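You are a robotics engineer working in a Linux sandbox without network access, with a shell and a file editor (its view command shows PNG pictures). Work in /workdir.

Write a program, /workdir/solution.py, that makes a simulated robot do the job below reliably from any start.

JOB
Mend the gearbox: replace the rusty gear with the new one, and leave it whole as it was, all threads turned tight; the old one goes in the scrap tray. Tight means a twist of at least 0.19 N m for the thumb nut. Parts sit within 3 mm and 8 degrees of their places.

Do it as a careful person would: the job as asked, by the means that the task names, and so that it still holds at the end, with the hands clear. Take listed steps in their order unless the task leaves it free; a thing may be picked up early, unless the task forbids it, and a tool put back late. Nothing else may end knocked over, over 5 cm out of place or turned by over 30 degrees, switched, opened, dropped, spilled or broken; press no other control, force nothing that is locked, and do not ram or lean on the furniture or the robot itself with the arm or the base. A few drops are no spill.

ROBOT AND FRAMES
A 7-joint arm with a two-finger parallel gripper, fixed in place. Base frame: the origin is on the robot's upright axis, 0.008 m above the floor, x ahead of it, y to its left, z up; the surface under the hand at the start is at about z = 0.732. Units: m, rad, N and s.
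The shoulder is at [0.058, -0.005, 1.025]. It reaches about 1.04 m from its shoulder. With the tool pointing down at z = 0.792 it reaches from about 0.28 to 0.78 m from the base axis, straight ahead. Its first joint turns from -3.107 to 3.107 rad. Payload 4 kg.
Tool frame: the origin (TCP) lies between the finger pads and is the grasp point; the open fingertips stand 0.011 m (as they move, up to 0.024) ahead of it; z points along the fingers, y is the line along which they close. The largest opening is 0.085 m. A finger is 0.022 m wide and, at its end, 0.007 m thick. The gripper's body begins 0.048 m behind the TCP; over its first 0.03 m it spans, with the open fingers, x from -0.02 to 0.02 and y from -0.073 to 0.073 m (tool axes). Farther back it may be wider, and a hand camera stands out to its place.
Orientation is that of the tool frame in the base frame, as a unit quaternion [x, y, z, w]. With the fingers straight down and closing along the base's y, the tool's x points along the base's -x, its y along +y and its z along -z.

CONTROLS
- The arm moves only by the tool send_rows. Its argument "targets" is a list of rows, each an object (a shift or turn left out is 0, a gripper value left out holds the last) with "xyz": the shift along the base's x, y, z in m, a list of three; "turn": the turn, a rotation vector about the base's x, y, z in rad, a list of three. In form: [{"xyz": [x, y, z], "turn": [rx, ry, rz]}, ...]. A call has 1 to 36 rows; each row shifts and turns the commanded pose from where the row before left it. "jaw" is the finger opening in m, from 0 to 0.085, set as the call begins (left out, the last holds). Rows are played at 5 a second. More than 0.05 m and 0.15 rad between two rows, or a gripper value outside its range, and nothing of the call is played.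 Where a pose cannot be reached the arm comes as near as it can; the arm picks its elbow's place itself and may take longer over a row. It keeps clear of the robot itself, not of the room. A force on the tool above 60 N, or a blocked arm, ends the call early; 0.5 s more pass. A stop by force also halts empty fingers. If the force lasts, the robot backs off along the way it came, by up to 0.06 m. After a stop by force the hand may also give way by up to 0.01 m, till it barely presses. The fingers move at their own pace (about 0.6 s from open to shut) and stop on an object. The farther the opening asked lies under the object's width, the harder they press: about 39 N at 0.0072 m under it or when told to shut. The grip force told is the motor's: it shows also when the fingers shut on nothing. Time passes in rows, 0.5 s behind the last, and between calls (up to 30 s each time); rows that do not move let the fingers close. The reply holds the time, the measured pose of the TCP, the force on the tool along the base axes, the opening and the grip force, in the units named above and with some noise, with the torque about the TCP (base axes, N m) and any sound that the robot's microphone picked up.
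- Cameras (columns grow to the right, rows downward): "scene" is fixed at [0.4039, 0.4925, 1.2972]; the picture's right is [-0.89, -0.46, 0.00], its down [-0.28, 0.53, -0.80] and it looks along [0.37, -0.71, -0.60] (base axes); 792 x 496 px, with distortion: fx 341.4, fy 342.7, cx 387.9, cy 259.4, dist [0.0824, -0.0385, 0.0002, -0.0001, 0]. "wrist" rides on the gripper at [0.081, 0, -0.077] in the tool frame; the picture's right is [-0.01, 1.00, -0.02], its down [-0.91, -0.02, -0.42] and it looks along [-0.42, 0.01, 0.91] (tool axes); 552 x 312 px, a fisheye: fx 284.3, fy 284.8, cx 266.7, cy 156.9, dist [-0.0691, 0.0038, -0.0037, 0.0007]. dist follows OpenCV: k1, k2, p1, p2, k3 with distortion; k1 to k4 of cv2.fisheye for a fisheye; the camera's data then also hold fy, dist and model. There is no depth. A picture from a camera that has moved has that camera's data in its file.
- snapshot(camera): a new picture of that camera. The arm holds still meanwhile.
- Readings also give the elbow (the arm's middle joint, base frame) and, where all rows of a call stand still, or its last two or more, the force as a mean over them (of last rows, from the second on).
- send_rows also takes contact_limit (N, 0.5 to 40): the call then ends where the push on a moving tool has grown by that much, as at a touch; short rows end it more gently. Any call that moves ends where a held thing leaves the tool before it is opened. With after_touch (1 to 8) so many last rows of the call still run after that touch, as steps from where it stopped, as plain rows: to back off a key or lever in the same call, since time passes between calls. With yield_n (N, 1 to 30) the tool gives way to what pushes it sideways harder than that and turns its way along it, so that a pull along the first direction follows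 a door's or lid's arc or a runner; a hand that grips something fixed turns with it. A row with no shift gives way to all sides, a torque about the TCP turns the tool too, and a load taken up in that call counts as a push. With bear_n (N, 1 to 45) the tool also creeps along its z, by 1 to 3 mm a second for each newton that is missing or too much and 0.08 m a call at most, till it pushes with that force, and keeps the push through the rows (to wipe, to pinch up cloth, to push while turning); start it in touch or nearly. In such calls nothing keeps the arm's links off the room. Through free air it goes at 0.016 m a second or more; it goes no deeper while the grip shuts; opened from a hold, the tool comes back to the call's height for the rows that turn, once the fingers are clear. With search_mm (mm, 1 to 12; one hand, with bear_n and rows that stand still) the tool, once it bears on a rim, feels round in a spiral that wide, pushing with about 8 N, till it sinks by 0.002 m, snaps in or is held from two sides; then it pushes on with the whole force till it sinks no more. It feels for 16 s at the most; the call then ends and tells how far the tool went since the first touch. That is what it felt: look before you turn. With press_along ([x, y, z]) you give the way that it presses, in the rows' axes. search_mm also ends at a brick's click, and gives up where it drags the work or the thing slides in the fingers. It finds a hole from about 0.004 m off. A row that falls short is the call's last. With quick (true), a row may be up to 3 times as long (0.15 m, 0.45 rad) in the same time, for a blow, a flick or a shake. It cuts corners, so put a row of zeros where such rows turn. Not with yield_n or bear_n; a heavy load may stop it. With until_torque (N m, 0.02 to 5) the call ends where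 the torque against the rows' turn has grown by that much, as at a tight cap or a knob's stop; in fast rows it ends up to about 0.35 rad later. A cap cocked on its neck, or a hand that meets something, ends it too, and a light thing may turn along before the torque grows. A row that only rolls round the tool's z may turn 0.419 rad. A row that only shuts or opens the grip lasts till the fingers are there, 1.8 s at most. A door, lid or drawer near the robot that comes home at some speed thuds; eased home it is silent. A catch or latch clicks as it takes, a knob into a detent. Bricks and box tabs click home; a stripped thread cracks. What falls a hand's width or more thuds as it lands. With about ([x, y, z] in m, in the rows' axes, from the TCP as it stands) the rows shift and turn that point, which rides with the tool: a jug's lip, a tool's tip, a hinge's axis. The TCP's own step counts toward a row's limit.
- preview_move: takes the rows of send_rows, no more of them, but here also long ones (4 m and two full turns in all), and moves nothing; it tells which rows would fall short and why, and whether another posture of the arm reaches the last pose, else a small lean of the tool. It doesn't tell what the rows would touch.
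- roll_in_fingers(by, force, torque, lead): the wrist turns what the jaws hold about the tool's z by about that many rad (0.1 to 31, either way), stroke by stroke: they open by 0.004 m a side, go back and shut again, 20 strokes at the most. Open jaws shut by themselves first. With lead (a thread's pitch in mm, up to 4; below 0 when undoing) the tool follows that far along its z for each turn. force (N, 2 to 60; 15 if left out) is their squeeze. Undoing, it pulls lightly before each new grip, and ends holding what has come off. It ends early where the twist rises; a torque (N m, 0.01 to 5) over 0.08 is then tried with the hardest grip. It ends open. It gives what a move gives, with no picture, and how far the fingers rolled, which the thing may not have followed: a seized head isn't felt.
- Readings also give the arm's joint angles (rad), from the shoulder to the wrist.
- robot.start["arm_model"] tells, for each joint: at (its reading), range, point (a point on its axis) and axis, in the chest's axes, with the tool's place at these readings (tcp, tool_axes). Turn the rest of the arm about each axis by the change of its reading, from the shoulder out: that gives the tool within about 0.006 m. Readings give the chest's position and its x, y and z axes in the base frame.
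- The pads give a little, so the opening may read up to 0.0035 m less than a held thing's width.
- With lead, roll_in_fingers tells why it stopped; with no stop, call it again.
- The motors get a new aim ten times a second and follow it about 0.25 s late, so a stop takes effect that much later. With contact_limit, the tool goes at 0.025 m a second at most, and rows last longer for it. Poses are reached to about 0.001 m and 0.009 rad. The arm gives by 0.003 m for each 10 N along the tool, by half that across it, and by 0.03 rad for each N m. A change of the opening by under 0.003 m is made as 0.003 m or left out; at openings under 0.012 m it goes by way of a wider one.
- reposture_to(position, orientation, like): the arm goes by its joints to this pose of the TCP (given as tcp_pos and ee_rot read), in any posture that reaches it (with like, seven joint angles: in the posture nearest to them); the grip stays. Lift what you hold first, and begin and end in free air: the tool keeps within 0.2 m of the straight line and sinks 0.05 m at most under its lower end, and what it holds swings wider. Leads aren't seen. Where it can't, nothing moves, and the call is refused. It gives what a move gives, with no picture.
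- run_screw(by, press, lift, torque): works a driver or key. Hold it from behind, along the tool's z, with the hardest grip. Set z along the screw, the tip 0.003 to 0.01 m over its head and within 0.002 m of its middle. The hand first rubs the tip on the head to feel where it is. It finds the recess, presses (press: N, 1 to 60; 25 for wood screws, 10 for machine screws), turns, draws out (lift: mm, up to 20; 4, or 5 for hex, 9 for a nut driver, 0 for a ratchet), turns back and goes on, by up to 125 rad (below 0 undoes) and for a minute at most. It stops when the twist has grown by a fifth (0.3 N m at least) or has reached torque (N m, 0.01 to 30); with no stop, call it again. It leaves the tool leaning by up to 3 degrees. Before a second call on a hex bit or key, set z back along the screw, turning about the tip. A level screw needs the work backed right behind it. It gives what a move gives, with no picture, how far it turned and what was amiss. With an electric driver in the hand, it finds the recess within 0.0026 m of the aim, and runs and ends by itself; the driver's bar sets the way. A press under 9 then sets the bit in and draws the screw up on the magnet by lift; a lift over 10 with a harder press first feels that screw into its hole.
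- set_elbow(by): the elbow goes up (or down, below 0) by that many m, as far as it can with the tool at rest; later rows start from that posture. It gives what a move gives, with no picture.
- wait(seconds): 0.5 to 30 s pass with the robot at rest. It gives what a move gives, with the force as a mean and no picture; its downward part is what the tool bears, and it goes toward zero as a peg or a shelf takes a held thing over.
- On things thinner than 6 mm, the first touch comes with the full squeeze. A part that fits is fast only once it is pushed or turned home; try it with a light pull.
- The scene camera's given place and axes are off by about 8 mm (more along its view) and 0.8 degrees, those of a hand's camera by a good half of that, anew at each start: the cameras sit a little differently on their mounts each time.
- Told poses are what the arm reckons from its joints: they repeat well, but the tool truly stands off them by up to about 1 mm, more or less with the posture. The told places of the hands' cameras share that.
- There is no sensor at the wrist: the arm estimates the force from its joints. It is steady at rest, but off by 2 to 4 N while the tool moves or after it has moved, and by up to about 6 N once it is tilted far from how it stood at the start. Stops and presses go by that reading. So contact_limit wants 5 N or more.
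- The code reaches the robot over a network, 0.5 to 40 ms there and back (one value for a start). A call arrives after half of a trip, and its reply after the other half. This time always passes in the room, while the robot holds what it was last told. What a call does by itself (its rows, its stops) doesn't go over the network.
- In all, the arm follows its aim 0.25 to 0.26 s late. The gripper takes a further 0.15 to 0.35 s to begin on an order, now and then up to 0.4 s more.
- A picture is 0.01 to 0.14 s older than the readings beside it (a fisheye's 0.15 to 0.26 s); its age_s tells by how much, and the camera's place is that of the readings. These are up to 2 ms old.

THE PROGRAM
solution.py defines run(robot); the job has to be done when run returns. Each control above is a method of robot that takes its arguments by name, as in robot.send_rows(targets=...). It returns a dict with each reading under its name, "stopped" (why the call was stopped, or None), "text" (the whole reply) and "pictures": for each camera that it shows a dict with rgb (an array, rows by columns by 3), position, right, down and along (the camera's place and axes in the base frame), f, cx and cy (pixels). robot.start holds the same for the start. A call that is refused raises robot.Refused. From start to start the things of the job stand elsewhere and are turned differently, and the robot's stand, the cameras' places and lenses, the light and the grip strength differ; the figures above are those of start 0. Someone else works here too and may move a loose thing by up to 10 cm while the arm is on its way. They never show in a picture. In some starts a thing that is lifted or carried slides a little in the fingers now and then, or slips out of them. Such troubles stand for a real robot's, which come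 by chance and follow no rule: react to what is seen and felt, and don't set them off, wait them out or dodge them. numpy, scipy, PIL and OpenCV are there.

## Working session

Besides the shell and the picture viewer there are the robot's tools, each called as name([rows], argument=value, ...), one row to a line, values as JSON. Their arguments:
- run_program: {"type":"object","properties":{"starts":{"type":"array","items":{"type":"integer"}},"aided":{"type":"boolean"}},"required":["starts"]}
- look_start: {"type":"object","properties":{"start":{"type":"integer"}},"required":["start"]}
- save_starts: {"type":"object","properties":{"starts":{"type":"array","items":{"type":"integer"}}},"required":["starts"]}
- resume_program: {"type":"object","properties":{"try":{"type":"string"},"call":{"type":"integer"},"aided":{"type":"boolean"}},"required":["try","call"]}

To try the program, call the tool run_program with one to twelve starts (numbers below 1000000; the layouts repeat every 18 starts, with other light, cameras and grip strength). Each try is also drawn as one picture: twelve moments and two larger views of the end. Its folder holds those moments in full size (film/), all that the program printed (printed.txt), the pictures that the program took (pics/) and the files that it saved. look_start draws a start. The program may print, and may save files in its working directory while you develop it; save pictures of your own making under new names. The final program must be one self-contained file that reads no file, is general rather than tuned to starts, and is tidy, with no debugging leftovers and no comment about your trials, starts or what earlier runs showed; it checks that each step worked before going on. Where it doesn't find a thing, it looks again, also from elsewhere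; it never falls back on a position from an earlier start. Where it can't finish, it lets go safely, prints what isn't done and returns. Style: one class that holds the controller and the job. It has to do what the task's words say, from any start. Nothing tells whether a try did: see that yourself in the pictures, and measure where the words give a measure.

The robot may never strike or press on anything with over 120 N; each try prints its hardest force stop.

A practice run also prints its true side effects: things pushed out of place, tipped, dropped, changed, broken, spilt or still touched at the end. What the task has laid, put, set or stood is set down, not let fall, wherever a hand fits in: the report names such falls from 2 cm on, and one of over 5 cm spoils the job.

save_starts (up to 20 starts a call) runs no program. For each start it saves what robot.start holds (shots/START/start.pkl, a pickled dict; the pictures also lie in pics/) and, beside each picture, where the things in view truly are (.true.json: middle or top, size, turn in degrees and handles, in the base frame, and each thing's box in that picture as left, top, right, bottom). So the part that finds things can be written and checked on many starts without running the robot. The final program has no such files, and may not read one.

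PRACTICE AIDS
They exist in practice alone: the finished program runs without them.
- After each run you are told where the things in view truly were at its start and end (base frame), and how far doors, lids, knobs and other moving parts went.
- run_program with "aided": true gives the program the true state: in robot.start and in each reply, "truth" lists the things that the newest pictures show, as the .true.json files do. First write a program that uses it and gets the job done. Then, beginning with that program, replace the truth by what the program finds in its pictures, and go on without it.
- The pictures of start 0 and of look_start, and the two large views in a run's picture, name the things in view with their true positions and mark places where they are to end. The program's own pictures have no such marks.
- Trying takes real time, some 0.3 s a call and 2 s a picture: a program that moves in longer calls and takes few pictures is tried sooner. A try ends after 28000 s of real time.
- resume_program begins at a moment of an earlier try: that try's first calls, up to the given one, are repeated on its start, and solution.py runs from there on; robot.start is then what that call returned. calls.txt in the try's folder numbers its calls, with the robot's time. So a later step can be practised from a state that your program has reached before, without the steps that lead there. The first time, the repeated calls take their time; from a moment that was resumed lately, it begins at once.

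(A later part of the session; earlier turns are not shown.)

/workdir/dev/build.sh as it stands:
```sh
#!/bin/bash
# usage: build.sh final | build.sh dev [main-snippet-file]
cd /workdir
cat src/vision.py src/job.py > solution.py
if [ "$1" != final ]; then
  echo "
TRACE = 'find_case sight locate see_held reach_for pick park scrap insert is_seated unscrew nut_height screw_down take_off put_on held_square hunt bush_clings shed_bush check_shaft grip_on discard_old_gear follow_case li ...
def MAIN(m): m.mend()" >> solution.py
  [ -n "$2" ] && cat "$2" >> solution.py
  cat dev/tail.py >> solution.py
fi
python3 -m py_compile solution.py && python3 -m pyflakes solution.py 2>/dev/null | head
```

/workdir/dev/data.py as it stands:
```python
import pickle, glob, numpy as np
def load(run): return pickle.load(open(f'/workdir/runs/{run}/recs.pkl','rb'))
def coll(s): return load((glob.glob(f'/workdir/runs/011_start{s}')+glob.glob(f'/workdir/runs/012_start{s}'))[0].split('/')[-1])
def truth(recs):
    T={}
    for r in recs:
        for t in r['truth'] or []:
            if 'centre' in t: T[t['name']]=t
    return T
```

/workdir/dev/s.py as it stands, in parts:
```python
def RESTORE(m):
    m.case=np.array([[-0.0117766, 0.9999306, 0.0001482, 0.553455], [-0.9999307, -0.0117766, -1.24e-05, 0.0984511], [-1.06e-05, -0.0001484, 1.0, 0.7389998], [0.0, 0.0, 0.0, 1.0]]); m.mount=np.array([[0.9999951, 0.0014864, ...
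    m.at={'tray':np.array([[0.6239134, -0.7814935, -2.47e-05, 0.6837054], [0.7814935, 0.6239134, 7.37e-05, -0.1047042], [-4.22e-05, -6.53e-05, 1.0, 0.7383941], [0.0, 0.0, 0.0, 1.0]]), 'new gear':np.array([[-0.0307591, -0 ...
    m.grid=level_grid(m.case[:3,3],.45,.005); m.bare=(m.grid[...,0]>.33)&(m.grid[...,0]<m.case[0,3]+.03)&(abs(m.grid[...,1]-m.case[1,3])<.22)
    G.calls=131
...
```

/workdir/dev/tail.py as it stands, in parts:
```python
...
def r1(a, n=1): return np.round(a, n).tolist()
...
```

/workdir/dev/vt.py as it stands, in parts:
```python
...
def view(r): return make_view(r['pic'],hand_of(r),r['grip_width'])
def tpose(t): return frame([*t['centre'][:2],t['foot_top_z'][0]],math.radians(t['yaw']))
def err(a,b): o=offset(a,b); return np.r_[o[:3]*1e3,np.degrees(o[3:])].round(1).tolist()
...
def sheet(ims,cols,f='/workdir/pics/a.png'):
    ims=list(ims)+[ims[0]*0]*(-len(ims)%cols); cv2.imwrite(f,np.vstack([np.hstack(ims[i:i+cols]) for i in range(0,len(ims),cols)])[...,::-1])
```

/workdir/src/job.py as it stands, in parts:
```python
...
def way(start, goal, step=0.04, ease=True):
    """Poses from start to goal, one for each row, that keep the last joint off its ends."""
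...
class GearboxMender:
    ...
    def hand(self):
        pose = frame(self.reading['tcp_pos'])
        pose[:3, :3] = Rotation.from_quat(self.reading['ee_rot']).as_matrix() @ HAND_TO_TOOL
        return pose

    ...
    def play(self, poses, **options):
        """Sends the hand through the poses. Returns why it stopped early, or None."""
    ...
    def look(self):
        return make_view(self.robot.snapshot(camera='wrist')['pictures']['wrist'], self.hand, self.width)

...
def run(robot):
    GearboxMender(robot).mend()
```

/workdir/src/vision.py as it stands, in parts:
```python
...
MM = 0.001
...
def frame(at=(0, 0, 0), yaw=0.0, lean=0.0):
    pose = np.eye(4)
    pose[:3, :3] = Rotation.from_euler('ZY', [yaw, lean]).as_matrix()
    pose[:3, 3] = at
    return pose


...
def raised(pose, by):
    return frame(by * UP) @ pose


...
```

run_program(starts=[15,18,19,20,21,22,23,24,25,26,27,28], aided=true)

```text
start 15: the program ran to its end; ended at 935 s after 337 calls; force stops 0; side effects: none; picture: runs/027_start15/film.png
truly, at the start (base frame, m): gear case middle [0.626, 0.031, 0.766], turned -107.0 degrees; gear middle [0.812, 0.276, 0.754], turned 117.0 degrees; drive pinion middle [0.643, 0.085, 0.775], turned -107.0 degrees; drive slider middle [0.608, -0.032, 0.763], turned -107.0 degrees; slider wiper middle [0.607, -0.034, 0.77], turned -107.0 degrees; gear case cover middle [0.628, 0.035, 0.787], turned -107.0 degrees; thumb nut middle [0.59, 0.083, 0.789], turned -107.0 degrees; thumb nut middle [0.663, -0.022, 0.789], turned -107.0 degrees; scrap tray top [0.731, -0.246, 0.74], turned -95.0 degrees
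truly, at the end (base frame, m): gear case middle [0.626, 0.031, 0.766], turned -107.0 degrees; drive pinion middle [0.643, 0.085, 0.775], turned -108.0 degrees; drive slider middle [0.608, -0.031, 0.763], turned -107.0 degrees; slider wiper middle [0.607, -0.033, 0.77], turned -107.0 degrees; gear case cover middle [0.628, 0.035, 0.787], turned -107.0 degrees; thumb nut middle [0.59, 0.083, 0.789], turned -112.0 degrees; thumb nut middle [0.662, -0.022, 0.789], turned -13.0 degrees; rusty gear middle [0.728, -0.245, 0.749], turned -131.0 degrees; scrap tray top [0.731, -0.246, 0.74], turned -95.0 degrees; scrap tray middle [0.731, -0.246, 0.748], turned -95.0 degrees; gear board middle [0.786, 0.289, 0.744], turned -112.0 degrees; gearbox leaflet middle [1.023, 0.087, 0.868], turned -90.0 degrees
truly, parts that move: brown shipping carton back bottom flap turns from 90 (shut) to 0 (open) degrees: 0 at the start, 0 to 0 on the way, 0 at the end
The gearbox is mended.
sim 935.1 real 1918 calls 337

start 18: the program ran to its end; ended at 398 s after 149 calls; force stops 0; side effects: none; picture: runs/027_start18/film.png
truly, at the start (base frame, m): gear case middle [0.559, 0.04, 0.763], turned -94.0 degrees; gear middle [0.644, 0.304, 0.75], turned 126.0 degrees; drive pinion middle [0.563, 0.097, 0.772], turned -94.0 degrees; drive slider middle [0.554, -0.025, 0.76], turned -94.0 degrees; slider wiper middle [0.554, -0.027, 0.767], turned -94.0 degrees; gear case cover middle [0.559, 0.045, 0.784], turned -94.0 degrees; thumb nut middle [0.512, 0.084, 0.786], turned -94.0 degrees; thumb nut middle [0.605, -0.003, 0.786], turned -94.0 degrees; scrap tray top [0.555, -0.165, 0.736], turned -88.0 degrees; scrap tray middle [0.555, -0.165, 0.745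], turned -88.0 degrees; green work t-shirt middle [0.672, -0.378, 0.792], its own corners (two of the hem, then the upper outer ends) [[0.709, -0.295, 0.739], [0.69, -0.335, 0.739], [0.63, -0.302, 0.755], [0.647, -0.297, 0.739]], the middle of its top edge [0.664, -0.396, 0.834], 10% lying open; small laundry basket middle [0.668, -0.385, 0.777], turned -92.0 degrees; gearbox leaflet middle [0.817, 0.033, 0.865], turned -101.0 degrees
truly, at the end (base frame, m): gear case middle [0.559, 0.04, 0.763], turned -94.0 degrees; thrust washer middle [0.561, 0.06, 0.75], turned -94.0 degrees; gear bush middle [0.538, 0.103, 0.758], turned -148.0 degrees; gear middle [0.644, 0.304, 0.75], turned 126.0 degrees; drive pinion middle [0.563, 0.097, 0.772], turned -93.0 degrees; drive slider middle [0.554, -0.025, 0.76], turned -95.0 degrees; connecting rod middle [0.366, -0.119, 0.736], turned -119.0 degrees; slider wiper middle [0.554, -0.027, 0.767], turned -95.0 degrees; gear case cover middle [0.377, 0.151, 0.742], turned -74.0 degrees; thumb nut middle [0.434, 0.041, 0.74], turned 116.0 degrees; thumb nut middle [0.429, -0.029, 0.74], turned 115.0 degrees; rusty gear middle [0.493, 0.206, 0.741], turned -65.0 degrees; scrap tray top [0.555, -0.165, 0.736], turned -88.0 degrees; gear board middle [0.56, 0.378, 0.741], turned -88.0 degrees; gearbox leaflet middle [0.817, 0.033, 0.865], turned -101.0 degrees; scrap tray middle [0.555, -0.165, 0.745], turned -88.0 degrees
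stopped: the old gear could not be set into the tray. Not done: put the rusty gear in the scrap tray; check the washer and the bush; have the washer on; have the bush on; have the new gear on; have the rod on; have the cover on; have the first nut on; have the second nut on
sim 397.8 real 749 calls 149

start 19: the program ran to its end; ended at 841 s after 289 calls; force stops 0; side effects: none; picture: runs/027_start19/film.png
truly, at the start (base frame, m): gear case middle [0.66, 0.058, 0.773], turned -150.0 degrees; gear middle [0.657, 0.329, 0.76], turned -141.0 degrees; drive pinion middle [0.71, 0.086, 0.782], turned -150.0 degrees; drive slider middle [0.604, 0.026, 0.769], turned -150.0 degrees; slider wiper middle [0.602, 0.025, 0.776], turned -150.0 degrees; gear case cover middle [0.664, 0.06, 0.794], turned -150.0 degrees; thumb nut middle [0.67, 0.121, 0.796], turned -150.0 degrees; thumb nut middle [0.65, -0.005, 0.796], turned -150.0 degrees; scrap tray top [0.705, -0.147, 0.746], turned -110.0 degrees; scrap tray middle [0.705, -0.147, 0.755], turned -110.0 degrees
truly, at the end (base frame, m): gear case middle [0.66, 0.058, 0.773], turned -150.0 degrees; drive pinion middle [0.709, 0.086, 0.782], turned -151.0 degrees; drive slider middle [0.603, 0.025, 0.769], turned -150.0 degrees; slider wiper middle [0.601, 0.024, 0.776], turned -150.0 degrees; gear case cover middle [0.665, 0.06, 0.794], turned -150.0 degrees; thumb nut middle [0.67, 0.121, 0.796], turned 45.0 degrees; thumb nut middle [0.65, -0.005, 0.796], turned 46.0 degrees; rusty gear middle [0.706, -0.147, 0.755], turned -169.0 degrees; scrap tray top [0.705, -0.147, 0.746], turned -110.0 degrees; scrap tray middle [0.705, -0.147, 0.755], turned -110.0 degrees; gearbox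 leaflet middle [0.933, 0.154, 0.875], turned -85.0 degrees; green work t-shirt middle [0.748, -0.38, 0.802], its own corners (two of the hem, then the upper outer ends) [[0.788, -0.298, 0.749], [0.768, -0.337, 0.749], [0.708, -0.302, 0.765], [0.725, -0.297, 0.748]], the middle of its top edge [0.739, -0.398, 0.843], 10% lying open; gear board middle [0.667, 0.367, 0.751], turned -90.0 degrees; small laundry basket middle [0.744, -0.386, 0.787], turned -94.0 degrees
The gearbox is mended.
sim 840.9 real 1752 calls 289

start 20: the program ran to its end; ended at 881 s after 325 calls; force stops 0; side effects: none; picture: runs/027_start20/film.png
truly, at the start (base frame, m): gear case middle [0.694, 0.112, 0.762], turned -61.0 degrees; gear middle [0.738, 0.36, 0.75], turned 97.0 degrees; drive pinion middle [0.667, 0.162, 0.771], turned -61.0 degrees; drive slider middle [0.726, 0.055, 0.759], turned -61.0 degrees; gear case cover middle [0.692, 0.116, 0.783], turned -61.0 degrees; thumb nut middle [0.631, 0.123, 0.785], turned -61.0 degrees; thumb nut middle [0.757, 0.101, 0.785], turned -61.0 degrees; scrap tray top [0.847, -0.072, 0.736], turned -121.0 degrees; scrap tray middle [0.847, -0.072, 0.744], turned -121.0 degrees
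truly, at the end (base frame, m): gear case middle [0.694, 0.112, 0.762], turned -61.0 degrees; drive pinion middle [0.666, 0.161, 0.771], turned -66.0 degrees; drive slider middle [0.726, 0.055, 0.759], turned -61.0 degrees; slider wiper middle [0.727, 0.053, 0.766], turned -61.0 degrees; gear case cover middle [0.691, 0.116, 0.783], turned -61.0 degrees; thumb nut middle [0.631, 0.122, 0.785], turned 129.0 degrees; thumb nut middle [0.757, 0.101, 0.785], turned 129.0 degrees; rusty gear middle [0.833, -0.07, 0.745], turned -78.0 degrees; scrap tray top [0.847, -0.072, 0.736], turned -121.0 degrees; scrap tray middle [0.847, -0.072, 0.744], turned -121.0 degrees; gearbox leaflet middle [0.974, 0.269, 0.865], turned -75.0 degrees; gear board middle [0.703, 0.44, 0.74], turned -89.0 degrees
The gearbox is mended.
sim 880.8 real 1723 calls 325

start 21: the program ran to its end; ended at 960 s after 332 calls; force stops 0; side effects: none; picture: runs/027_start21/film.png
truly, at the start (base frame, m): gear case middle [0.706, 0.119, 0.768], turned -54.0 degrees; gear middle [0.665, 0.309, 0.756], turned 149.0 degrees; drive pinion middle [0.673, 0.165, 0.777], turned -54.0 degrees; drive slider middle [0.744, 0.066, 0.765], turned -54.0 degrees; gear case cover middle [0.703, 0.123, 0.789], turned -54.0 degrees; thumb nut middle [0.642, 0.123, 0.791], turned -54.0 degrees; thumb nut middle [0.77, 0.116, 0.791], turned -54.0 degrees; scrap tray top [0.757, -0.103, 0.742], turned -71.0 degrees; gear board middle [0.655, 0.419, 0.746], turned -80.0 degrees
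truly, at the end (base frame, m): gear case middle [0.706, 0.119, 0.768], turned -54.0 degrees; gear bush middle [0.758, -0.103, 0.755], turned -75.0 degrees; gear middle [0.665, 0.309, 0.756], turned 149.0 degrees; drive pinion middle [0.673, 0.165, 0.777], turned -54.0 degrees; drive slider middle [0.744, 0.066, 0.765], turned -54.0 degrees; connecting rod middle [0.619, -0.071, 0.742], turned -88.0 degrees; slider wiper middle [0.745, 0.065, 0.772], turned -54.0 degrees; gear case cover middle [0.498, 0.124, 0.747], turned -49.0 degrees; thumb nut middle [0.601, 0.049, 0.745], turned -39.0 degrees; thumb nut middle [0.647, -0.011, 0.745], turned -42.0 degrees; rusty gear middle [0.758, -0.103, 0.754], turned -75.0 degrees; scrap tray top [0.757, -0.103, 0.742], turned -71.0 degrees; scrap tray middle [0.757, -0.103, 0.75], turned -71.0 degrees; gearbox leaflet middle [0.93, 0.162, 0.87], turned -88.0 degrees; green work t-shirt middle [0.839, -0.341, 0.797], its own corners (two of the hem, then the upper outer ends) [[0.862, -0.253, 0.744], [0.85, -0.295, 0.744], [0.785, -0.272, 0.761], [0.801, -0.264, 0.744]], the middle of its top edge [0.833, -0.36, 0.839], 10% lying open; small laundry basket middle [0.835, -0.348, 0.783], turned -83.0 degrees
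stopped: a step failed too often. Not done: have the washer on; have the bush on; have the new gear on; have the rod on; have the cover on; have the first nut on; have the second nut on
sim 959.7 real 1446 calls 332

start 22: the program ran to its end; ended at 771 s after 302 calls; force stops 0; side effects: none; picture: runs/027_start22/film.png
truly, at the start (base frame, m): gear case middle [0.471, 0.311, 0.772], turned -70.0 degrees; gear middle [0.52, 0.527, 0.759], turned 170.0 degrees; drive pinion middle [0.452, 0.365, 0.781], turned -70.0 degrees; drive slider middle [0.493, 0.25, 0.768], turned -70.0 degrees; gear case cover middle [0.469, 0.316, 0.793], turned -70.0 degrees; thumb nut middle [0.41, 0.332, 0.795], turned -70.0 degrees; thumb nut middle [0.532, 0.291, 0.795], turned -70.0 degrees; scrap tray top [0.636, 0.024, 0.745], turned -90.0 degrees; scrap tray middle [0.636, 0.024, 0.754], turned -90.0 degrees
truly, at the end (base frame, m): gear case middle [0.471, 0.311, 0.772], turned -70.0 degrees; drive pinion middle [0.452, 0.365, 0.781], turned -65.0 degrees; drive slider middle [0.493, 0.25, 0.768], turned -70.0 degrees; slider wiper middle [0.494, 0.248, 0.776], turned -70.0 degrees; gear case cover middle [0.469, 0.316, 0.793], turned -70.0 degrees; thumb nut middle [0.41, 0.332, 0.795], turned 123.0 degrees; thumb nut middle [0.532, 0.29, 0.795], turned 119.0 degrees; rusty gear middle [0.636, 0.024, 0.754], turned -107.0 degrees; scrap tray top [0.636, 0.024, 0.745], turned -90.0 degrees; gearbox leaflet middle [0.822, 0.396, 0.874], turned -90.0 degrees; scrap tray middle [0.636, 0.024, 0.754], turned -90.0 degrees; gear board middle [0.522, 0.583, 0.75], turned -93.0 degrees
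The gearbox is mended.
sim 770.5 real 1548 calls 302

start 23: the program ran to its end; ended at 991 s after 377 calls; force stops 0; side effects: none; picture: runs/027_start23/film.png
truly, at the start (base frame, m): gear case middle [0.629, 0.26, 0.772], turned -50.0 degrees; gear middle [0.685, 0.55, 0.76], turned -46.0 degrees; drive pinion middle [0.593, 0.304, 0.781], turned -50.0 degrees; drive slider middle [0.671, 0.211, 0.769], turned -50.0 degrees; gear case cover middle [0.626, 0.264, 0.793], turned -50.0 degrees; thumb nut middle [0.565, 0.259, 0.795], turned -50.0 degrees; thumb nut middle [0.693, 0.262, 0.795], turned -50.0 degrees; scrap tray top [0.724, -0.007, 0.746], turned -91.0 degrees; scrap tray middle [0.724, -0.007, 0.754], turned -91.0 degrees
truly, at the end (base frame, m): gear case middle [0.629, 0.26, 0.772], turned -50.0 degrees; drive pinion middle [0.593, 0.304, 0.781], turned -119.0 degrees; drive slider middle [0.67, 0.21, 0.769], turned -51.0 degrees; slider wiper middle [0.672, 0.208, 0.776], turned -50.0 degrees; gear case cover middle [0.625, 0.264, 0.793], turned -50.0 degrees; thumb nut middle [0.565, 0.258, 0.795], turned 48.0 degrees; thumb nut middle [0.693, 0.262, 0.795], turned 135.0 degrees; rusty gear middle [0.724, -0.005, 0.755], turned -76.0 degrees; scrap tray top [0.724, -0.007, 0.746], turned -91.0 degrees; scrap tray middle [0.724, -0.007, 0.754], turned -91.0 degrees; gearbox leaflet middle [0.944, 0.332, 0.875], turned -91.0 degrees; gear board middle [0.672, 0.541, 0.75], turned -75.0 degrees
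the first nut slipped out of the fingers
The gearbox is mended.
sim 991.0 real 1964 calls 377

start 24: the program ran to its end; ended at 432 s after 163 calls; force stops 0; side effects: none; picture: runs/027_start24/film.png
truly, at the start (base frame, m): gear case middle [0.666, 0.039, 0.777], turned -85.0 degrees; gear middle [0.727, 0.242, 0.764], turned 175.0 degrees; drive pinion middle [0.66, 0.096, 0.786], turned -85.0 degrees; drive slider middle [0.672, -0.025, 0.773], turned -85.0 degrees; gear case cover middle [0.665, 0.044, 0.798], turned -85.0 degrees; thumb nut middle [0.612, 0.075, 0.8], turned -85.0 degrees; thumb nut middle [0.719, 0.004, 0.8], turned -85.0 degrees; scrap tray top [0.722, -0.194, 0.75], turned -89.0 degrees; gear board middle [0.739, 0.322, 0.755], turned -92.0 degrees
truly, at the end (base frame, m): gear case middle [0.666, 0.039, 0.777], turned -85.0 degrees; thrust washer middle [0.664, 0.059, 0.764], turned -84.0 degrees; gear bush middle [0.501, 0.25, 0.756], turned -57.0 degrees; gear middle [0.727, 0.242, 0.764], turned 175.0 degrees; drive pinion middle [0.66, 0.096, 0.786], turned -84.0 degrees; drive slider middle [0.672, -0.025, 0.773], turned -85.0 degrees; connecting rod middle [0.531, 0.154, 0.75], turned -70.0 degrees; slider wiper middle [0.672, -0.027, 0.781], turned -85.0 degrees; gear case cover middle [0.517, -0.095, 0.756], turned -101.0 degrees; rusty gear middle [0.501, 0.25, 0.755], turned -57.0 degrees; gear board middle [0.739, 0.322, 0.755], turned -92.0 degrees
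stopped: the old gear could not be set into the tray. Not done: put the rusty gear in the scrap tray; check the washer and the bush; have the washer on; have the bush on; have the new gear on; have the rod on; have the cover on; have the first nut on; have the second nut on
there is no free place for the old gear
sim 431.9 real 801 calls 163

start 25: the program ran to its end; ended at 438 s after 166 calls; force stops 0; side effects: none; picture: runs/027_start25/film.png
truly, at the start (base frame, m): gear case middle [0.61, -0.047, 0.777], turned -88.0 degrees; gear middle [0.79, 0.196, 0.755], turned 145.0 degrees; drive pinion middle [0.609, 0.009, 0.786], turned -88.0 degrees; drive slider middle [0.612, -0.112, 0.773], turned -88.0 degrees; slider wiper middle [0.612, -0.114, 0.781], turned -88.0 degrees; gear case cover middle [0.61, -0.042, 0.798], turned -88.0 degrees; thumb nut middle [0.559, -0.009, 0.8], turned -88.0 degrees; thumb nut middle [0.662, -0.086, 0.8], turned -88.0 degrees; scrap tray top [0.686, -0.253, 0.75], turned -125.0 degrees; gear board middle [0.656, 0.298, 0.755], turned -128.0 degrees; gearbox leaflet middle [0.926, 0.015, 0.879], turned -97.0 degrees; scrap tray middle [0.686, -0.253, 0.759], turned -125.0 degrees
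truly, at the end (base frame, m): gear case middle [0.611, -0.047, 0.777], turned -88.0 degrees; thrust washer middle [0.61, -0.027, 0.764], turned -89.0 degrees; gear bush middle [0.596, 0.121, 0.756], turned -47.0 degrees; gear middle [0.79, 0.196, 0.755], turned 145.0 degrees; drive pinion middle [0.609, 0.009, 0.786], turned -88.0 degrees; drive slider middle [0.613, -0.112, 0.773], turned -88.0 degrees; connecting rod middle [0.536, -0.239, 0.75], turned -109.0 degrees; slider wiper middle [0.613, -0.114, 0.781], turned -88.0 degrees; gear case cover middle [0.434, 0.068, 0.756], turned -73.0 degrees; thumb nut middle [0.486, -0.047, 0.754], turned 120.0 degrees; thumb nut middle [0.49, -0.117, 0.754], turned 112.0 degrees; rusty gear middle [0.42, -0.088, 0.755], turned -97.0 degrees; scrap tray top [0.686, -0.253, 0.75], turned -125.0 degrees; scrap tray middle [0.686, -0.253, 0.759], turned -125.0 degrees
stopped: the old gear could not be set into the tray. Not done: put the rusty gear in the scrap tray; check the washer and the bush; have the washer on; have the bush on; have the new gear on; have the rod on; have the cover on; have the first nut on; have the second nut on
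sim 437.9 real 855 calls 166

start 26: the program ran to its end; ended at 853 s after 320 calls; force stops 0; side effects: none; picture: runs/027_start26/film.png
truly, at the start (base frame, m): gear case middle [0.66, 0.015, 0.771], turned -137.0 degrees; gear middle [0.794, 0.255, 0.759], turned 37.0 degrees; drive pinion middle [0.702, 0.054, 0.78], turned -137.0 degrees; drive slider middle [0.613, -0.029, 0.768], turned -137.0 degrees; slider wiper middle [0.611, -0.031, 0.775], turned -137.0 degrees; gear case cover middle [0.664, 0.019, 0.792], turned -137.0 degrees; thumb nut middle [0.655, 0.079, 0.794], turned -137.0 degrees; thumb nut middle [0.665, -0.049, 0.794], turned -137.0 degrees; scrap tray top [0.746, -0.215, 0.745], turned -111.0 degrees
truly, at the end (base frame, m): gear case middle [0.66, 0.015, 0.771], turned -137.0 degrees; drive pinion middle [0.702, 0.054, 0.78], turned -138.0 degrees; drive slider middle [0.613, -0.029, 0.768], turned -137.0 degrees; slider wiper middle [0.612, -0.03, 0.775], turned -137.0 degrees; gear case cover middle [0.664, 0.019, 0.792], turned -137.0 degrees; thumb nut middle [0.655, 0.079, 0.794], turned 55.0 degrees; thumb nut middle [0.665, -0.049, 0.794], turned 55.0 degrees; rusty gear middle [0.738, -0.213, 0.754], turned -157.0 degrees; scrap tray top [0.746, -0.215, 0.745], turned -111.0 degrees; scrap tray middle [0.746, -0.215, 0.753], turned -111.0 degrees; gearbox leaflet middle [0.962, 0.035, 0.874], turned -99.0 degrees; gear board middle [0.709, 0.322, 0.749], turned -83.0 degrees
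The gearbox is mended.
sim 852.9 real 1665 calls 320

start 27: the program ran to its end; ended at 928 s after 350 calls; force stops 0; side effects: none; picture: runs/027_start27/film.png
truly, at the start (base frame, m): gear case middle [0.603, 0.05, 0.766], turned -36.0 degrees; gear middle [0.696, 0.294, 0.754], turned -52.0 degrees; drive pinion middle [0.557, 0.083, 0.775], turned -36.0 degrees; gear case cover middle [0.599, 0.053, 0.787], turned -36.0 degrees; thumb nut middle [0.541, 0.033, 0.789], turned -36.0 degrees; thumb nut middle [0.665, 0.066, 0.789], turned -36.0 degrees; scrap tray top [0.646, -0.202, 0.74], turned -82.0 degrees; gear board middle [0.659, 0.333, 0.744], turned -88.0 degrees
truly, at the end (base frame, m): gear case middle [0.603, 0.049, 0.766], turned -36.0 degrees; drive pinion middle [0.557, 0.083, 0.775], turned -44.0 degrees; drive slider middle [0.655, 0.011, 0.763], turned -37.0 degrees; slider wiper middle [0.657, 0.01, 0.77], turned -37.0 degrees; gear case cover middle [0.598, 0.052, 0.787], turned -37.0 degrees; thumb nut middle [0.541, 0.033, 0.789], turned 160.0 degrees; thumb nut middle [0.665, 0.066, 0.789], turned 157.0 degrees; rusty gear middle [0.645, -0.203, 0.749], turned -61.0 degrees; scrap tray top [0.646, -0.202, 0.74], turned -82.0 degrees; gearbox leaflet middle [0.927, -0.008, 0.868], turned -80.0 degrees; scrap tray middle [0.646, -0.202, 0.748], turned -82.0 degrees; gear board middle [0.659, 0.333, 0.744], turned -88.0 degrees
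truly, parts that move: brown shipping carton back wall turns from 90 (shut) to 0 (open) degrees: 178 at the start, 178 to 178 on the way, 178 at the end; brown shipping carton back top flap turns from 90 (shut) to 0 (open) degrees: 0 at the start, 0 to 0 on the way, 0 at the end; brown shipping carton left bottom flap turns from 90 (shut) to 0 (open) degrees: 0 at the start, 0 to 0 on the way, 0 at the end; brown shipping carton front bottom flap turns from 90 (shut) to 0 (open) degrees: 0 at the start, 0 to 0 on the way, 0 at the end; brown shipping carton back bottom flap turns from 90 (shut) to 0 (open) degrees: 0 at the start, 0 to 0 on the way, 0 at the end; brown shipping carton right bottom flap turns from 90 (shut) to 0 (open) degrees: -0 at the start, -0 to -0 on the way, -0 at the end
The gearbox is mended.
sim 927.7 real 1711 calls 350

start 28: the program ran to its end; ended at 1081 s after 396 calls; force stops 0; side effects: none; picture: runs/027_start28/film.png
truly, at the start (base frame, m): gear case middle [0.554, 0.098, 0.77], turned -91.0 degrees; gear middle [0.593, 0.32, 0.757], turned 92.0 degrees; drive pinion middle [0.555, 0.155, 0.779], turned -91.0 degrees; drive slider middle [0.553, 0.033, 0.766], turned -91.0 degrees; gear case cover middle [0.554, 0.103, 0.791], turned -91.0 degrees; thumb nut middle [0.505, 0.139, 0.793], turned -91.0 degrees; thumb nut middle [0.603, 0.057, 0.793], turned -91.0 degrees; scrap tray top [0.684, -0.105, 0.743], turned -39.0 degrees; gear board middle [0.589, 0.411, 0.748], turned -84.0 degrees
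truly, at the end (base frame, m): gear case middle [0.554, 0.098, 0.77], turned -91.0 degrees; drive pinion middle [0.555, 0.155, 0.779], turned -85.0 degrees; drive slider middle [0.553, 0.033, 0.766], turned -91.0 degrees; slider wiper middle [0.553, 0.031, 0.774], turned -91.0 degrees; gear case cover middle [0.555, 0.103, 0.791], turned -91.0 degrees; thumb nut middle [0.505, 0.139, 0.793], turned 99.0 degrees; thumb nut middle [0.603, 0.057, 0.793], turned 122.0 degrees; rusty gear middle [0.684, -0.104, 0.752], turned -113.0 degrees; scrap tray top [0.684, -0.105, 0.743], turned -39.0 degrees; scrap tray middle [0.684, -0.105, 0.752], turned -39.0 degrees; gearbox leaflet middle [0.873, 0.19, 0.872], turned -83.0 degrees; gear board middle [0.589, 0.411, 0.748], turned -84.0 degrees
The gearbox is mended.
sim 1081.3 real 1935 calls 396
```

```bash
cd /workdir && for s in 15 18 19 20 21 22 23 24 25 26 27 28; do echo == $s; awk '/>shed_bush/{on=1} on&&/>scrap/{exit} on' runs/027_start$s/log.txt | grep -v "fit\|see_held\|>bush\|>lift\|>shed\|<lift" | sed 's/.* snap /#/; s/.*in hand/ih/; s/.*<bush_clings//; s/.*send.*aimerr/S/; s/.*wait.*/W/; s/ tz.*//; s/^\[[0-9 ]*\] *//; s/, /,/g' | tr '\n' ' ' | cut -c1-700; echo; done
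```

```text
== 15
S [-0.2,-0.2,0.1] f [-1.0,0.0,-4.0] #26 ih [-0.3,-0.3,-0.6,0.0,0.0,0.6] [([0.632,0.05,0.775],0)]  True W #27 ih [-0.1,-0.4,-0.8,0.0,0.1,1.2] [([0.632,0.05,0.775],0)]  True W #28 ih [0.0,-0.4,-1.0,0.0,0.1,1.7] [([0.632,0.05,0.775],0)]  True W #29 ih [0.2,-0.4,-1.1,0.0,0.1,2.0] [([0.632,0.05,0.775],0)]  True W #30 ih [0.2,-0.3,-1.2,0.1,0.1,2.0] [([0.632,0.05,0.775],0)]  True W #31 ih [0.4,-0.3,-1.3,0.0,0.2,2.1] [([0.632,0.05,0.765],0)]  False S [0.6,0.3,0.1] f [-1.1,2.4,-1.7] <pick True 

== 18
S [0.0,-0.5,0.3] f [-0.6,0.6,-1.4] #26 ih [-0.7,0.3,0.1,0.0,0.2,0.2] [([0.561,0.06,0.761],0)]  False S [-0.4,-0.4,-0.1] f [1.2,-1.1,-1.0] <pick True 

== 19
S [0.1,-0.4,0.2] f [2.2,0.5,-1.9] #26 ih [0.1,-0.0,-0.1,-0.0,-0.0,-0.3] [([0.677,0.068,0.783],0)]  True W #27 ih [0.2,0.1,-0.3,-0.0,-0.0,-0.5] [([0.677,0.068,0.782],1)]  True W #28 ih [0.6,-0.0,-0.4,0.0,0.0,-0.3] [([0.677,0.068,0.771],0)]  False S [0.1,-0.1,-0.3] f [-0.4,1.9,-2.6] <pick True 

== 20
S [-0.1,0.1,-1.2] f [0.4,-0.8,-3.2] #29 ih [0.4,-0.1,-0.5,0.0,-0.1,-1.0] [([0.684,0.129,0.771],0)]  True W #30 ih [0.7,-0.3,-0.7,0.0,-0.0,-1.2] [([0.685,0.13,0.761],1)]  False S [-0.3,0.5,-0.2] f [-0.1,-0.2,-2.1] <pick True 

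== 21
S [-0.4,-0.0,1.0] f [-1.1,0.4,-2.4] #26 ih [0.1,0.1,-0.5,0.0,-0.0,0.6] [([0.694,0.136,0.779],0)]  False S [0.0,0.5,0.5] f [0.1,-0.2,-3.0] <pick True 

== 22
S [-0.1,0.2,0.5] f [0.6,0.2,-2.3] #26 ih [0.5,0.1,-0.1,-0.0,-0.3,-0.3] [([0.464,0.33,0.781],0)]  True W #27 ih [0.6,-0.0,-0.2,-0.0,-0.3,-0.3] [([0.464,0.33,0.77],0)]  False S [-0.0,0.2,0.4] f [-0.1,-0.9,-1.7] <pick True 

== 23
S [0.3,0.5,0.1] f [-0.1,0.6,-1.5] #26 ih [0.1,-0.3,-0.1,0.0,0.1,0.5] [([0.616,0.276,0.782],0)]  True W #27 ih [0.2,-0.4,-0.3,0.0,0.2,1.8] [([0.616,0.276,0.782],0)]  True W #28 ih [0.4,-0.4,-0.5,0.1,0.2,2.2] [([0.616,0.276,0.782],0)]  True W #29 ih [0.6,-0.4,-0.7,0.1,0.2,2.6] [([0.616,0.276,0.782],0)]  True W #30 ih [0.7,-0.4,-0.8,0.1,0.3,2.8] [([0.616,0.276,0.771],0)]  False S [0.1,0.2,0.5] f [-0.8,0.1,-2.2] <pick True 

== 24
S [0.1,-0.1,0.5] f [0.1,-0.2,-3.0] #26 ih [0.0,0.2,-0.1,0.0,0.2,-0.4] [([0.664,0.059,0.775],0)]  False S [0.4,-0.2,0.2] f [0.5,-0.4,-3.2] <pick True 

== 25
S [0.0,0.1,0.4] f [0.2,0.2,-2.3] #26 ih [-0.1,0.2,-0.4,0.0,0.0,0.4] [([0.61,-0.027,0.786],0)]  True W #27 ih [-0.3,0.3,-0.7,0.0,0.2,-1.4] [([0.61,-0.027,0.786],0)]  True W #28 ih [-0.3,0.4,-0.9,0.0,0.3,-3.0] [([0.61,-0.027,0.786],0)]  True W #29 ih [-0.2,0.4,-1.1,-0.0,0.4,-3.7] [([0.61,-0.027,0.786],0)]  True W #30 ih [-0.1,0.4,-1.2,-0.0,0.4,-3.9] [([0.61,-0.027,0.786],0)]  True W #31 ih [0.0,0.4,-1.3,-0.0,0.4,-3.8] [([0.61,-0.027,0.786],0)]  True W #32 ih [0.2,0.2,-1.4,-0.0,0.5,-2.7] [([0.61,-0.027,0.775],0)]  False S [0.1,-0.0,-0.2] f [-1.8,0.2,-2.8] <pick True 

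== 26
S [-0.3,-0.1,0.6] f [-0.8,0.4,-3.9] #26 ih [-0.1,-0.0,-0.7,0.0,0.2,0.9] [([0.675,0.029,0.781],0)]  True W #27 ih [0.1,-0.1,-1.0,0.0,0.3,1.5] [([0.675,0.029,0.781],0)]  True W #28 ih [0.3,-0.0,-1.2,0.0,0.4,2.4] [([0.675,0.029,0.77],0)]  False S [-0.0,-0.1,1.0] f [-0.2,0.0,-3.9] <pick True 

== 27
S [-0.0,-0.4,0.4] f [0.7,-0.6,-2.1] #26 ih [-0.4,0.3,-0.4,0.0,-0.0,0.1] [([0.587,0.061,0.776],0)]  True W #27 ih [-0.2,0.3,-0.6,0.0,0.0,0.6] [([0.587,0.061,0.776],0)]  True W #28 ih [-0.1,0.3,-0.8,0.0,0.1,0.9] [([0.586,0.061,0.776],0)]  True W #29 ih [-0.1,0.3,-0.9,0.1,0.1,1.1] [([0.586,0.061,0.776],0)]  True W #30 ih [-0.1,0.2,-0.9,0.1,0.1,1.3] [([0.586,0.061,0.775],0)]  True W #31 ih [-0.2,0.3,-1.0,0.1,0.1,1.0] [([0.587,0.061,0.774],2)]  True W #32 ih [0.1,0.3,-1.0,0.1,0.2,1.0] [([0.587,0.061,0.765],0)]  False S [-0.0,-0.0,0.5] f [0.7,-1.2,-2.2] <pick True 

== 28
S [-0.3,-0.1,0.1] f [1.4,-0.4,-3.3] #26 ih [-0.2,0.3,-0.3,0.0,0.3,0.8] [([0.554,0.118,0.779],0)]  True W #27 ih [0.1,0.3,-0.5,-0.0,0.4,1.4] [([0.554,0.118,0.768],1)]  False S [-0.1,0.1,-0.1] f [1.3,-0.8,-3.0] <pick True 
```

```bash
cd /workdir/dev && cat > k2.py <<'E'
from vt import *
ims=[]
for a in sys.argv[2:]:
    run,*idx=a.split(':'); R=load(run)
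    for i in idx:
        r=R[int(i)]; im=cv2.resize(np.asarray(r['pic']['rgb']).astype(np.uint8)[130:310,170:370],None,fx=2,fy=2,interpolation=cv2.INTER_CUBIC)
        cv2.putText(im,f"{run[-7:]} {i} {r['tag']}",(4,14),0,0.5,(0,255,255)); ims.append(im)
        print(run,i,r['t'],[(t['name'][-6:],round((t['foot_top_z'][0]-r['case'][2,3])*1e3)) for t in r['truth'] or [] if 'centre' in t and t['name'] in('gear bush','thrust washer','rusty gear')])
sheet(ims,int(sys.argv[1]))
E
python3 k2.py 4 027_start18:25:26:27:28 027_start21:25:26:27:28 027_start24:25:26:27:28 027_start25:25:31:32:33
```

```text
027_start18 25 344.6 [('r bush', 19), ('y gear', 19)]
027_start18 26 351.6 [('r bush', 19), ('y gear', 31)]
027_start18 27 358.4 [('washer', 16), ('r bush', 43), ('y gear', 59)]
027_start18 28 364.6 [('washer', 16), ('r bush', 43), ('y gear', 59)]
027_start21 25 409.1 [('r bush', 20), ('y gear', 20)]
027_start21 26 415.8 [('r bush', 32), ('y gear', 32)]
027_start21 27 422.7 [('r bush', 61), ('y gear', 61)]
027_start21 28 436.6 [('r bush', 8), ('y gear', 8)]
027_start24 25 350.2 [('r bush', 19), ('y gear', 19)]
027_start24 26 357.2 [('r bush', 19), ('y gear', 30)]
027_start24 27 364.1 [('r bush', 44), ('y gear', 59)]
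027_start24 28 370.6 [('r bush', 44), ('y gear', 59)]
027_start25 25 348.4 [('r bush', 19), ('y gear', 19)]
027_start25 31 379.0 [('r bush', 30), ('y gear', 30)]
027_start25 32 383.8 [('r bush', 19), ('y gear', 30)]
027_start25 33 390.4 [('washer', 16), ('r bush', 44), ('y gear', 59)]
```

View /workdir/pics/a.png

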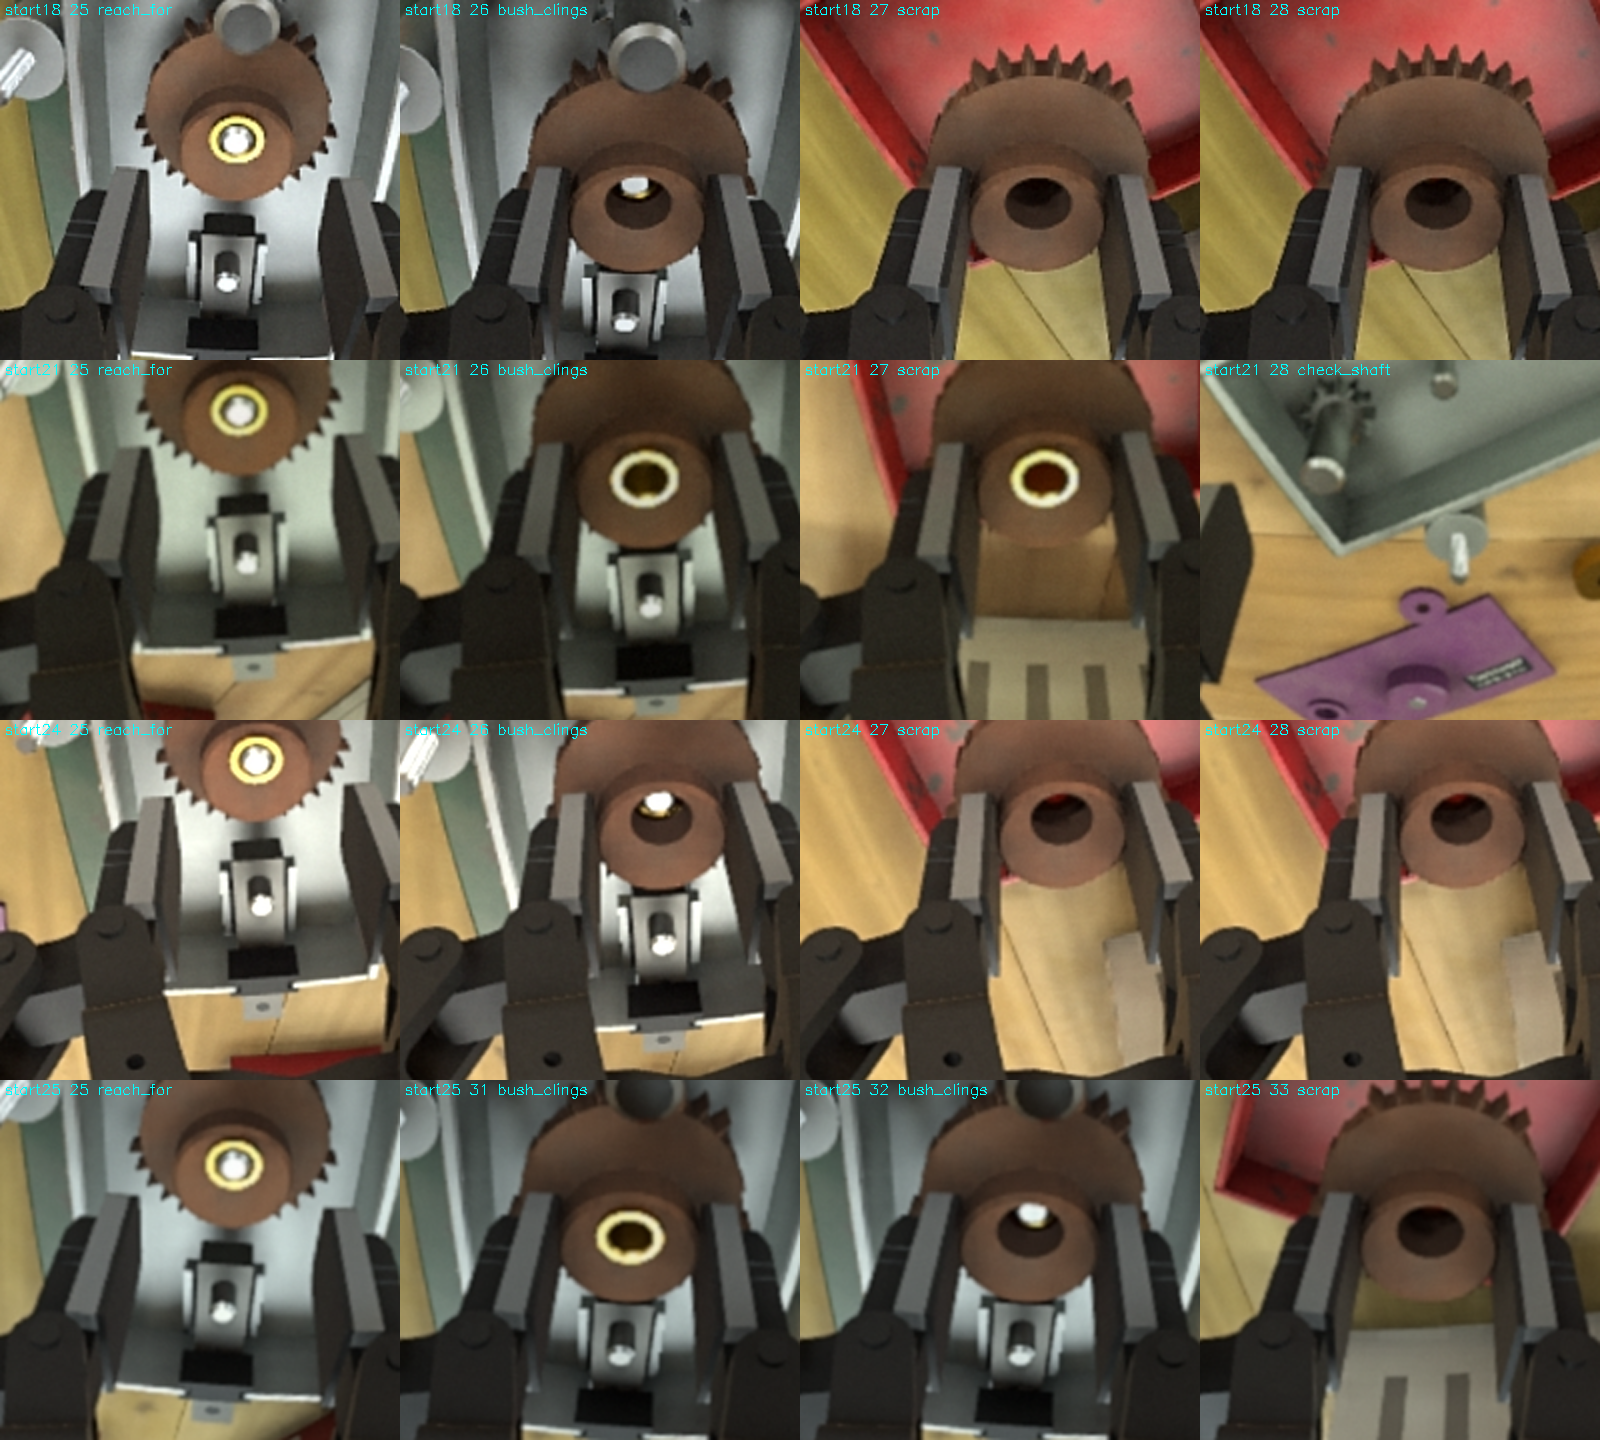

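```bash
cd /workdir && cat dev/restore.py; cat dev/m2.py; for s in 18 24 25; do grep -B1 -A3 "<bush_clings False" runs/027_start$s/log.txt | cut -c1-150; done
```

```text
"""usage: restore.py run call -> prints a snippet that restores the program's state at that call"""
import sys,pickle,numpy as np
R=pickle.load(open(f'/workdir/runs/{sys.argv[1]}/recs.pkl','rb')); call=int(sys.argv[2])
r=[r for r in R if r['call']>call][0]
a=lambda x:'np.array(%r)'%(np.round(x,7).tolist(),)
print('def RESTORE(m):')
print('    m.case=%s; m.mount=%s; m.table=m.case[2,3]; m.fitted=%r'%(a(r['case']),a(r['mount']),r['fitted']))
print('    m.at={%s}'%', '.join('%r:%s'%(k,a(v)) for k,v in r['at'].items()))
print('    m.grid=level_grid(m.case[:3,3],.45,.005); m.bare=(m.grid[...,0]>.33)&(m.grid[...,0]<m.case[0,3]+.03)&(abs(m.grid[...,1]-m.case[1,3])<.22)')
print('    G.calls=%d'%call)
def TR(tag=''):
    G.m.look(); print(tag, [(t['name'][-4:], round((t['foot_top_z'][0] - G.m.table) * 1e3), t['tilt']) for t in G.truth if t['name'] in ('gear bush', 'rusty gear')], G.m.reading['contact_force'][2], end='; ')
def MAIN(m):
    RESTORE(m)
    pose = m.reach_for('old gear', []); m.play([m.aim], jaw=0.0); m.take('old gear', pose); base = m.aim
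    side = base @ frame((0, 0.0032, 0))
    m.move(raised(base, 0.024), raised(side, 0.024), step=0.004); TR('up24')
    m.play(way(m.aim, raised(side, 0.012), 0.001, False), contact_limit=35); TR('push')
    m.move(raised(base, 0.012)); TR('centre')
    m.note(m.robot.wait(seconds=3)); TR('wait')
    m.move(raised(base, 0.03), step=0.004); TR('up')
[124 352]     [([0.561, 0.06, 0.761], 0)]
[124 352]    <bush_clings False
[124 352]   >lift [] old gear
[125 354]    send 8 {'contact_limit': 9} p [559.9, 53.8, 812.3] aimerr [-0.4, -0.4, -0.1] f [1.2, -1.1, -1.0] tz 0.02 w 0.0299 j3,7 -0.136 1.274 
[125 354]    <lift True
[124 357]     [([0.664, 0.059, 0.775], 0)]
[124 357]    <bush_clings False
[124 357]   >lift [] old gear
[125 360]    send 8 {'contact_limit': 9} p [664.8, 53.5, 826.6] aimerr [0.4, -0.2, 0.2] f [0.5, -0.4, -3.2] tz -0.2 w 0.0301 j3,7 -0.223 1.45 
[125 360]    <lift True
[137 384]     [([0.61, -0.027, 0.775], 0)]
[137 384]    <bush_clings False
[137 384]   >lift [] old gear
[138 386]    send 8 {'contact_limit': 9} p [609.5, -33.3, 826.2] aimerr [0.1, -0.0, -0.2] f [-1.8, 0.2, -2.8] tz -0.08 w 0.03 j3,7 -0.349 1.433 
[138 386]    <lift True
```

```bash
cd /workdir && cat > dev/m2.py <<'E'
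def BZ():
    G.m.look(); d = {t['name']: (round((t['foot_top_z'][0] - G.m.table) * 1e3 - 19), t['tilt']) for t in G.truth}
    return d.get('gear bush', (-99, 0)), d.get('rusty gear')
def TR(tag=''):
    b, g = BZ(); print(tag, b, g[0], G.m.reading['contact_force'], end='; '); return b[0]
def MAIN(m):
    RESTORE(m); base = raised(m.aim, -0.011); rng = np.random.default_rng(1)
    for k in range(10):
        off = frame((0, 0, 0) if k == 0 else (*(rng.normal(size=2) * 0.7 * MM), 0)) @ base
        print('\n', k, r1((off[:2, 3] - base[:2, 3]) * 1e3), end=' ')
        if k:
            m.play(way(m.aim, raised(base, 0.022), 0.002, False)); m.play(way(m.aim, raised(base, 0.011), 0.002, False), contact_limit=8)
            if m.hand[2, 3] > base[2, 3] + 0.014: print('no re-entry', end=''); m.play([m.aim] * 2, bear_n=4, search_mm=2) if 0 else None; TR(); base = frame((*(rng.normal(size=2) * 0.3 * MM), 0)) @ base; continue
            m.play([raised(off, 0.011)] * 2)
        m.play(way(m.aim, raised(off, 0.025), 0.004))
        if TR('up') < 2: continue
        for r in (0.6, 1.2, 1.8):
            top = m.aim
            m.play([frame((r * MM * math.cos(a), r * MM * math.sin(a), 0)) @ top for a in np.arange(13) * math.pi / 6] + [top])
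            if TR(f'circle{r}') < 2: break
E
python3 dev/restore.py 027_start18 124 > dev/r.py; cat dev/r.py dev/m2.py > dev/s.py; dev/build.sh dev dev/s.py
```

```text
(no output)
```

resume_program(try="027_start18", call=124, aided=true)

```text
start 18: the program ran to its end; ended at 405 s after 45 calls; force stops 0; side effects: gb gear old is still touched; picture: runs/028_start18/film.png
truly, at the start (base frame, m): gear case middle [0.559, 0.04, 0.763], turned -94.0 degrees; gear middle [0.644, 0.304, 0.75], turned 126.0 degrees; drive pinion middle [0.563, 0.097, 0.772], turned -94.0 degrees; drive slider middle [0.554, -0.025, 0.76], turned -94.0 degrees; slider wiper middle [0.554, -0.027, 0.767], turned -94.0 degrees; gear case cover middle [0.559, 0.045, 0.784], turned -94.0 degrees; thumb nut middle [0.512, 0.084, 0.786], turned -94.0 degrees; thumb nut middle [0.605, -0.003, 0.786], turned -94.0 degrees; scrap tray top [0.555, -0.165, 0.736], turned -88.0 degrees; scrap tray middle [0.555, -0.165, 0.745], turned -88.0 degrees; green work t-shirt middle [0.672, -0.378, 0.792], its own corners (two of the hem, then the upper outer ends) [[0.709, -0.295, 0.739], [0.69, -0.335, 0.739], [0.63, -0.302, 0.755], [0.647, -0.297, 0.739]], the middle of its top edge [0.664, -0.396, 0.834], 10% lying open; small laundry basket middle [0.668, -0.385, 0.777], turned -92.0 degrees; gearbox leaflet middle [0.817, 0.033, 0.865], turned -101.0 degrees
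truly, at the end (base frame, m): gear case middle [0.559, 0.04, 0.763], turned -94.0 degrees; thrust washer middle [0.56, 0.06, 0.75], turned -94.0 degrees; gear bush middle [0.561, 0.06, 0.774], turned -92.0 degrees; gear middle [0.644, 0.304, 0.75], turned 126.0 degrees; drive pinion middle [0.563, 0.097, 0.772], turned -93.0 degrees; drive slider middle [0.554, -0.025, 0.76], turned -95.0 degrees; connecting rod middle [0.366, -0.119, 0.736], turned -119.0 degrees; slider wiper middle [0.554, -0.027, 0.767], turned -95.0 degrees; gear case cover middle [0.377, 0.151, 0.742], turned -74.0 degrees; thumb nut middle [0.434, 0.041, 0.74], turned 116.0 degrees; thumb nut middle [0.429, -0.029, 0.74], turned 115.0 degrees; rusty gear middle [0.562, 0.06, 0.785], turned -93.0 degrees; scrap tray top [0.555, -0.165, 0.736], turned -88.0 degrees; scrap tray middle [0.555, -0.165, 0.745], turned -88.0 degrees; gearbox leaflet middle [0.817, 0.033, 0.865], turned -101.0 degrees; gear board middle [0.56, 0.378, 0.741], turned -88.0 degrees

 0 [0.0, 0.0] up (-99, 0) 25 [-0.2, 0.1, -2.5]; 
 1 [0.2, 0.6] no re-entry (-99, 0) 18 [0.3, 0.0, -0.7]; 
 2 [0.6, 0.3] no re-entry (-99, 0) 18 [-0.7, 0.5, -1.7]; 
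 3 [0.3, 0.2] no re-entry (-99, 0) 18 [-0.4, 1.1, -2.4]; 
 4 [-0.5, -0.1] no re-entry (-99, 0) 18 [-0.5, -0.1, -2.0]; 
 5 [0.0, -0.2] no re-entry (-99, 0) 18 [-1.4, -0.3, -1.7]; 
 6 [0.0, -0.2] no re-entry (-99, 0) 17 [-1.1, -0.6, -0.6]; 
 7 [-1.9, -1.3] no re-entry (-99, 0) 17 [-0.7, -1.7, 1.4]; 
 8 [0.1, 0.2] up (13, 0) 25 [0.9, -0.8, -2.5]; circle0.6 (13, 1) 26 [0.8, -1.4, -2.6]; circle1.2 (13, 1) 26 [-0.1, -1.6, -2.5]; circle1.8 (13, 1) 26 [0.4, -1.7, -2.6]; 
 9 [1.5, -0.8] up (13, 0) 25 [-2.4, 0.2, -4.4]; circle0.6 (14, 0) 26 [-2.5, 0.4, -3.5]; circle1.2 (14, 1) 26 [-1.9, 0.8, -2.4]; circle1.8 (13, 1) 25 [-0.4, 1.1, -3.0]; sim 405.3 real 139 calls 169
```

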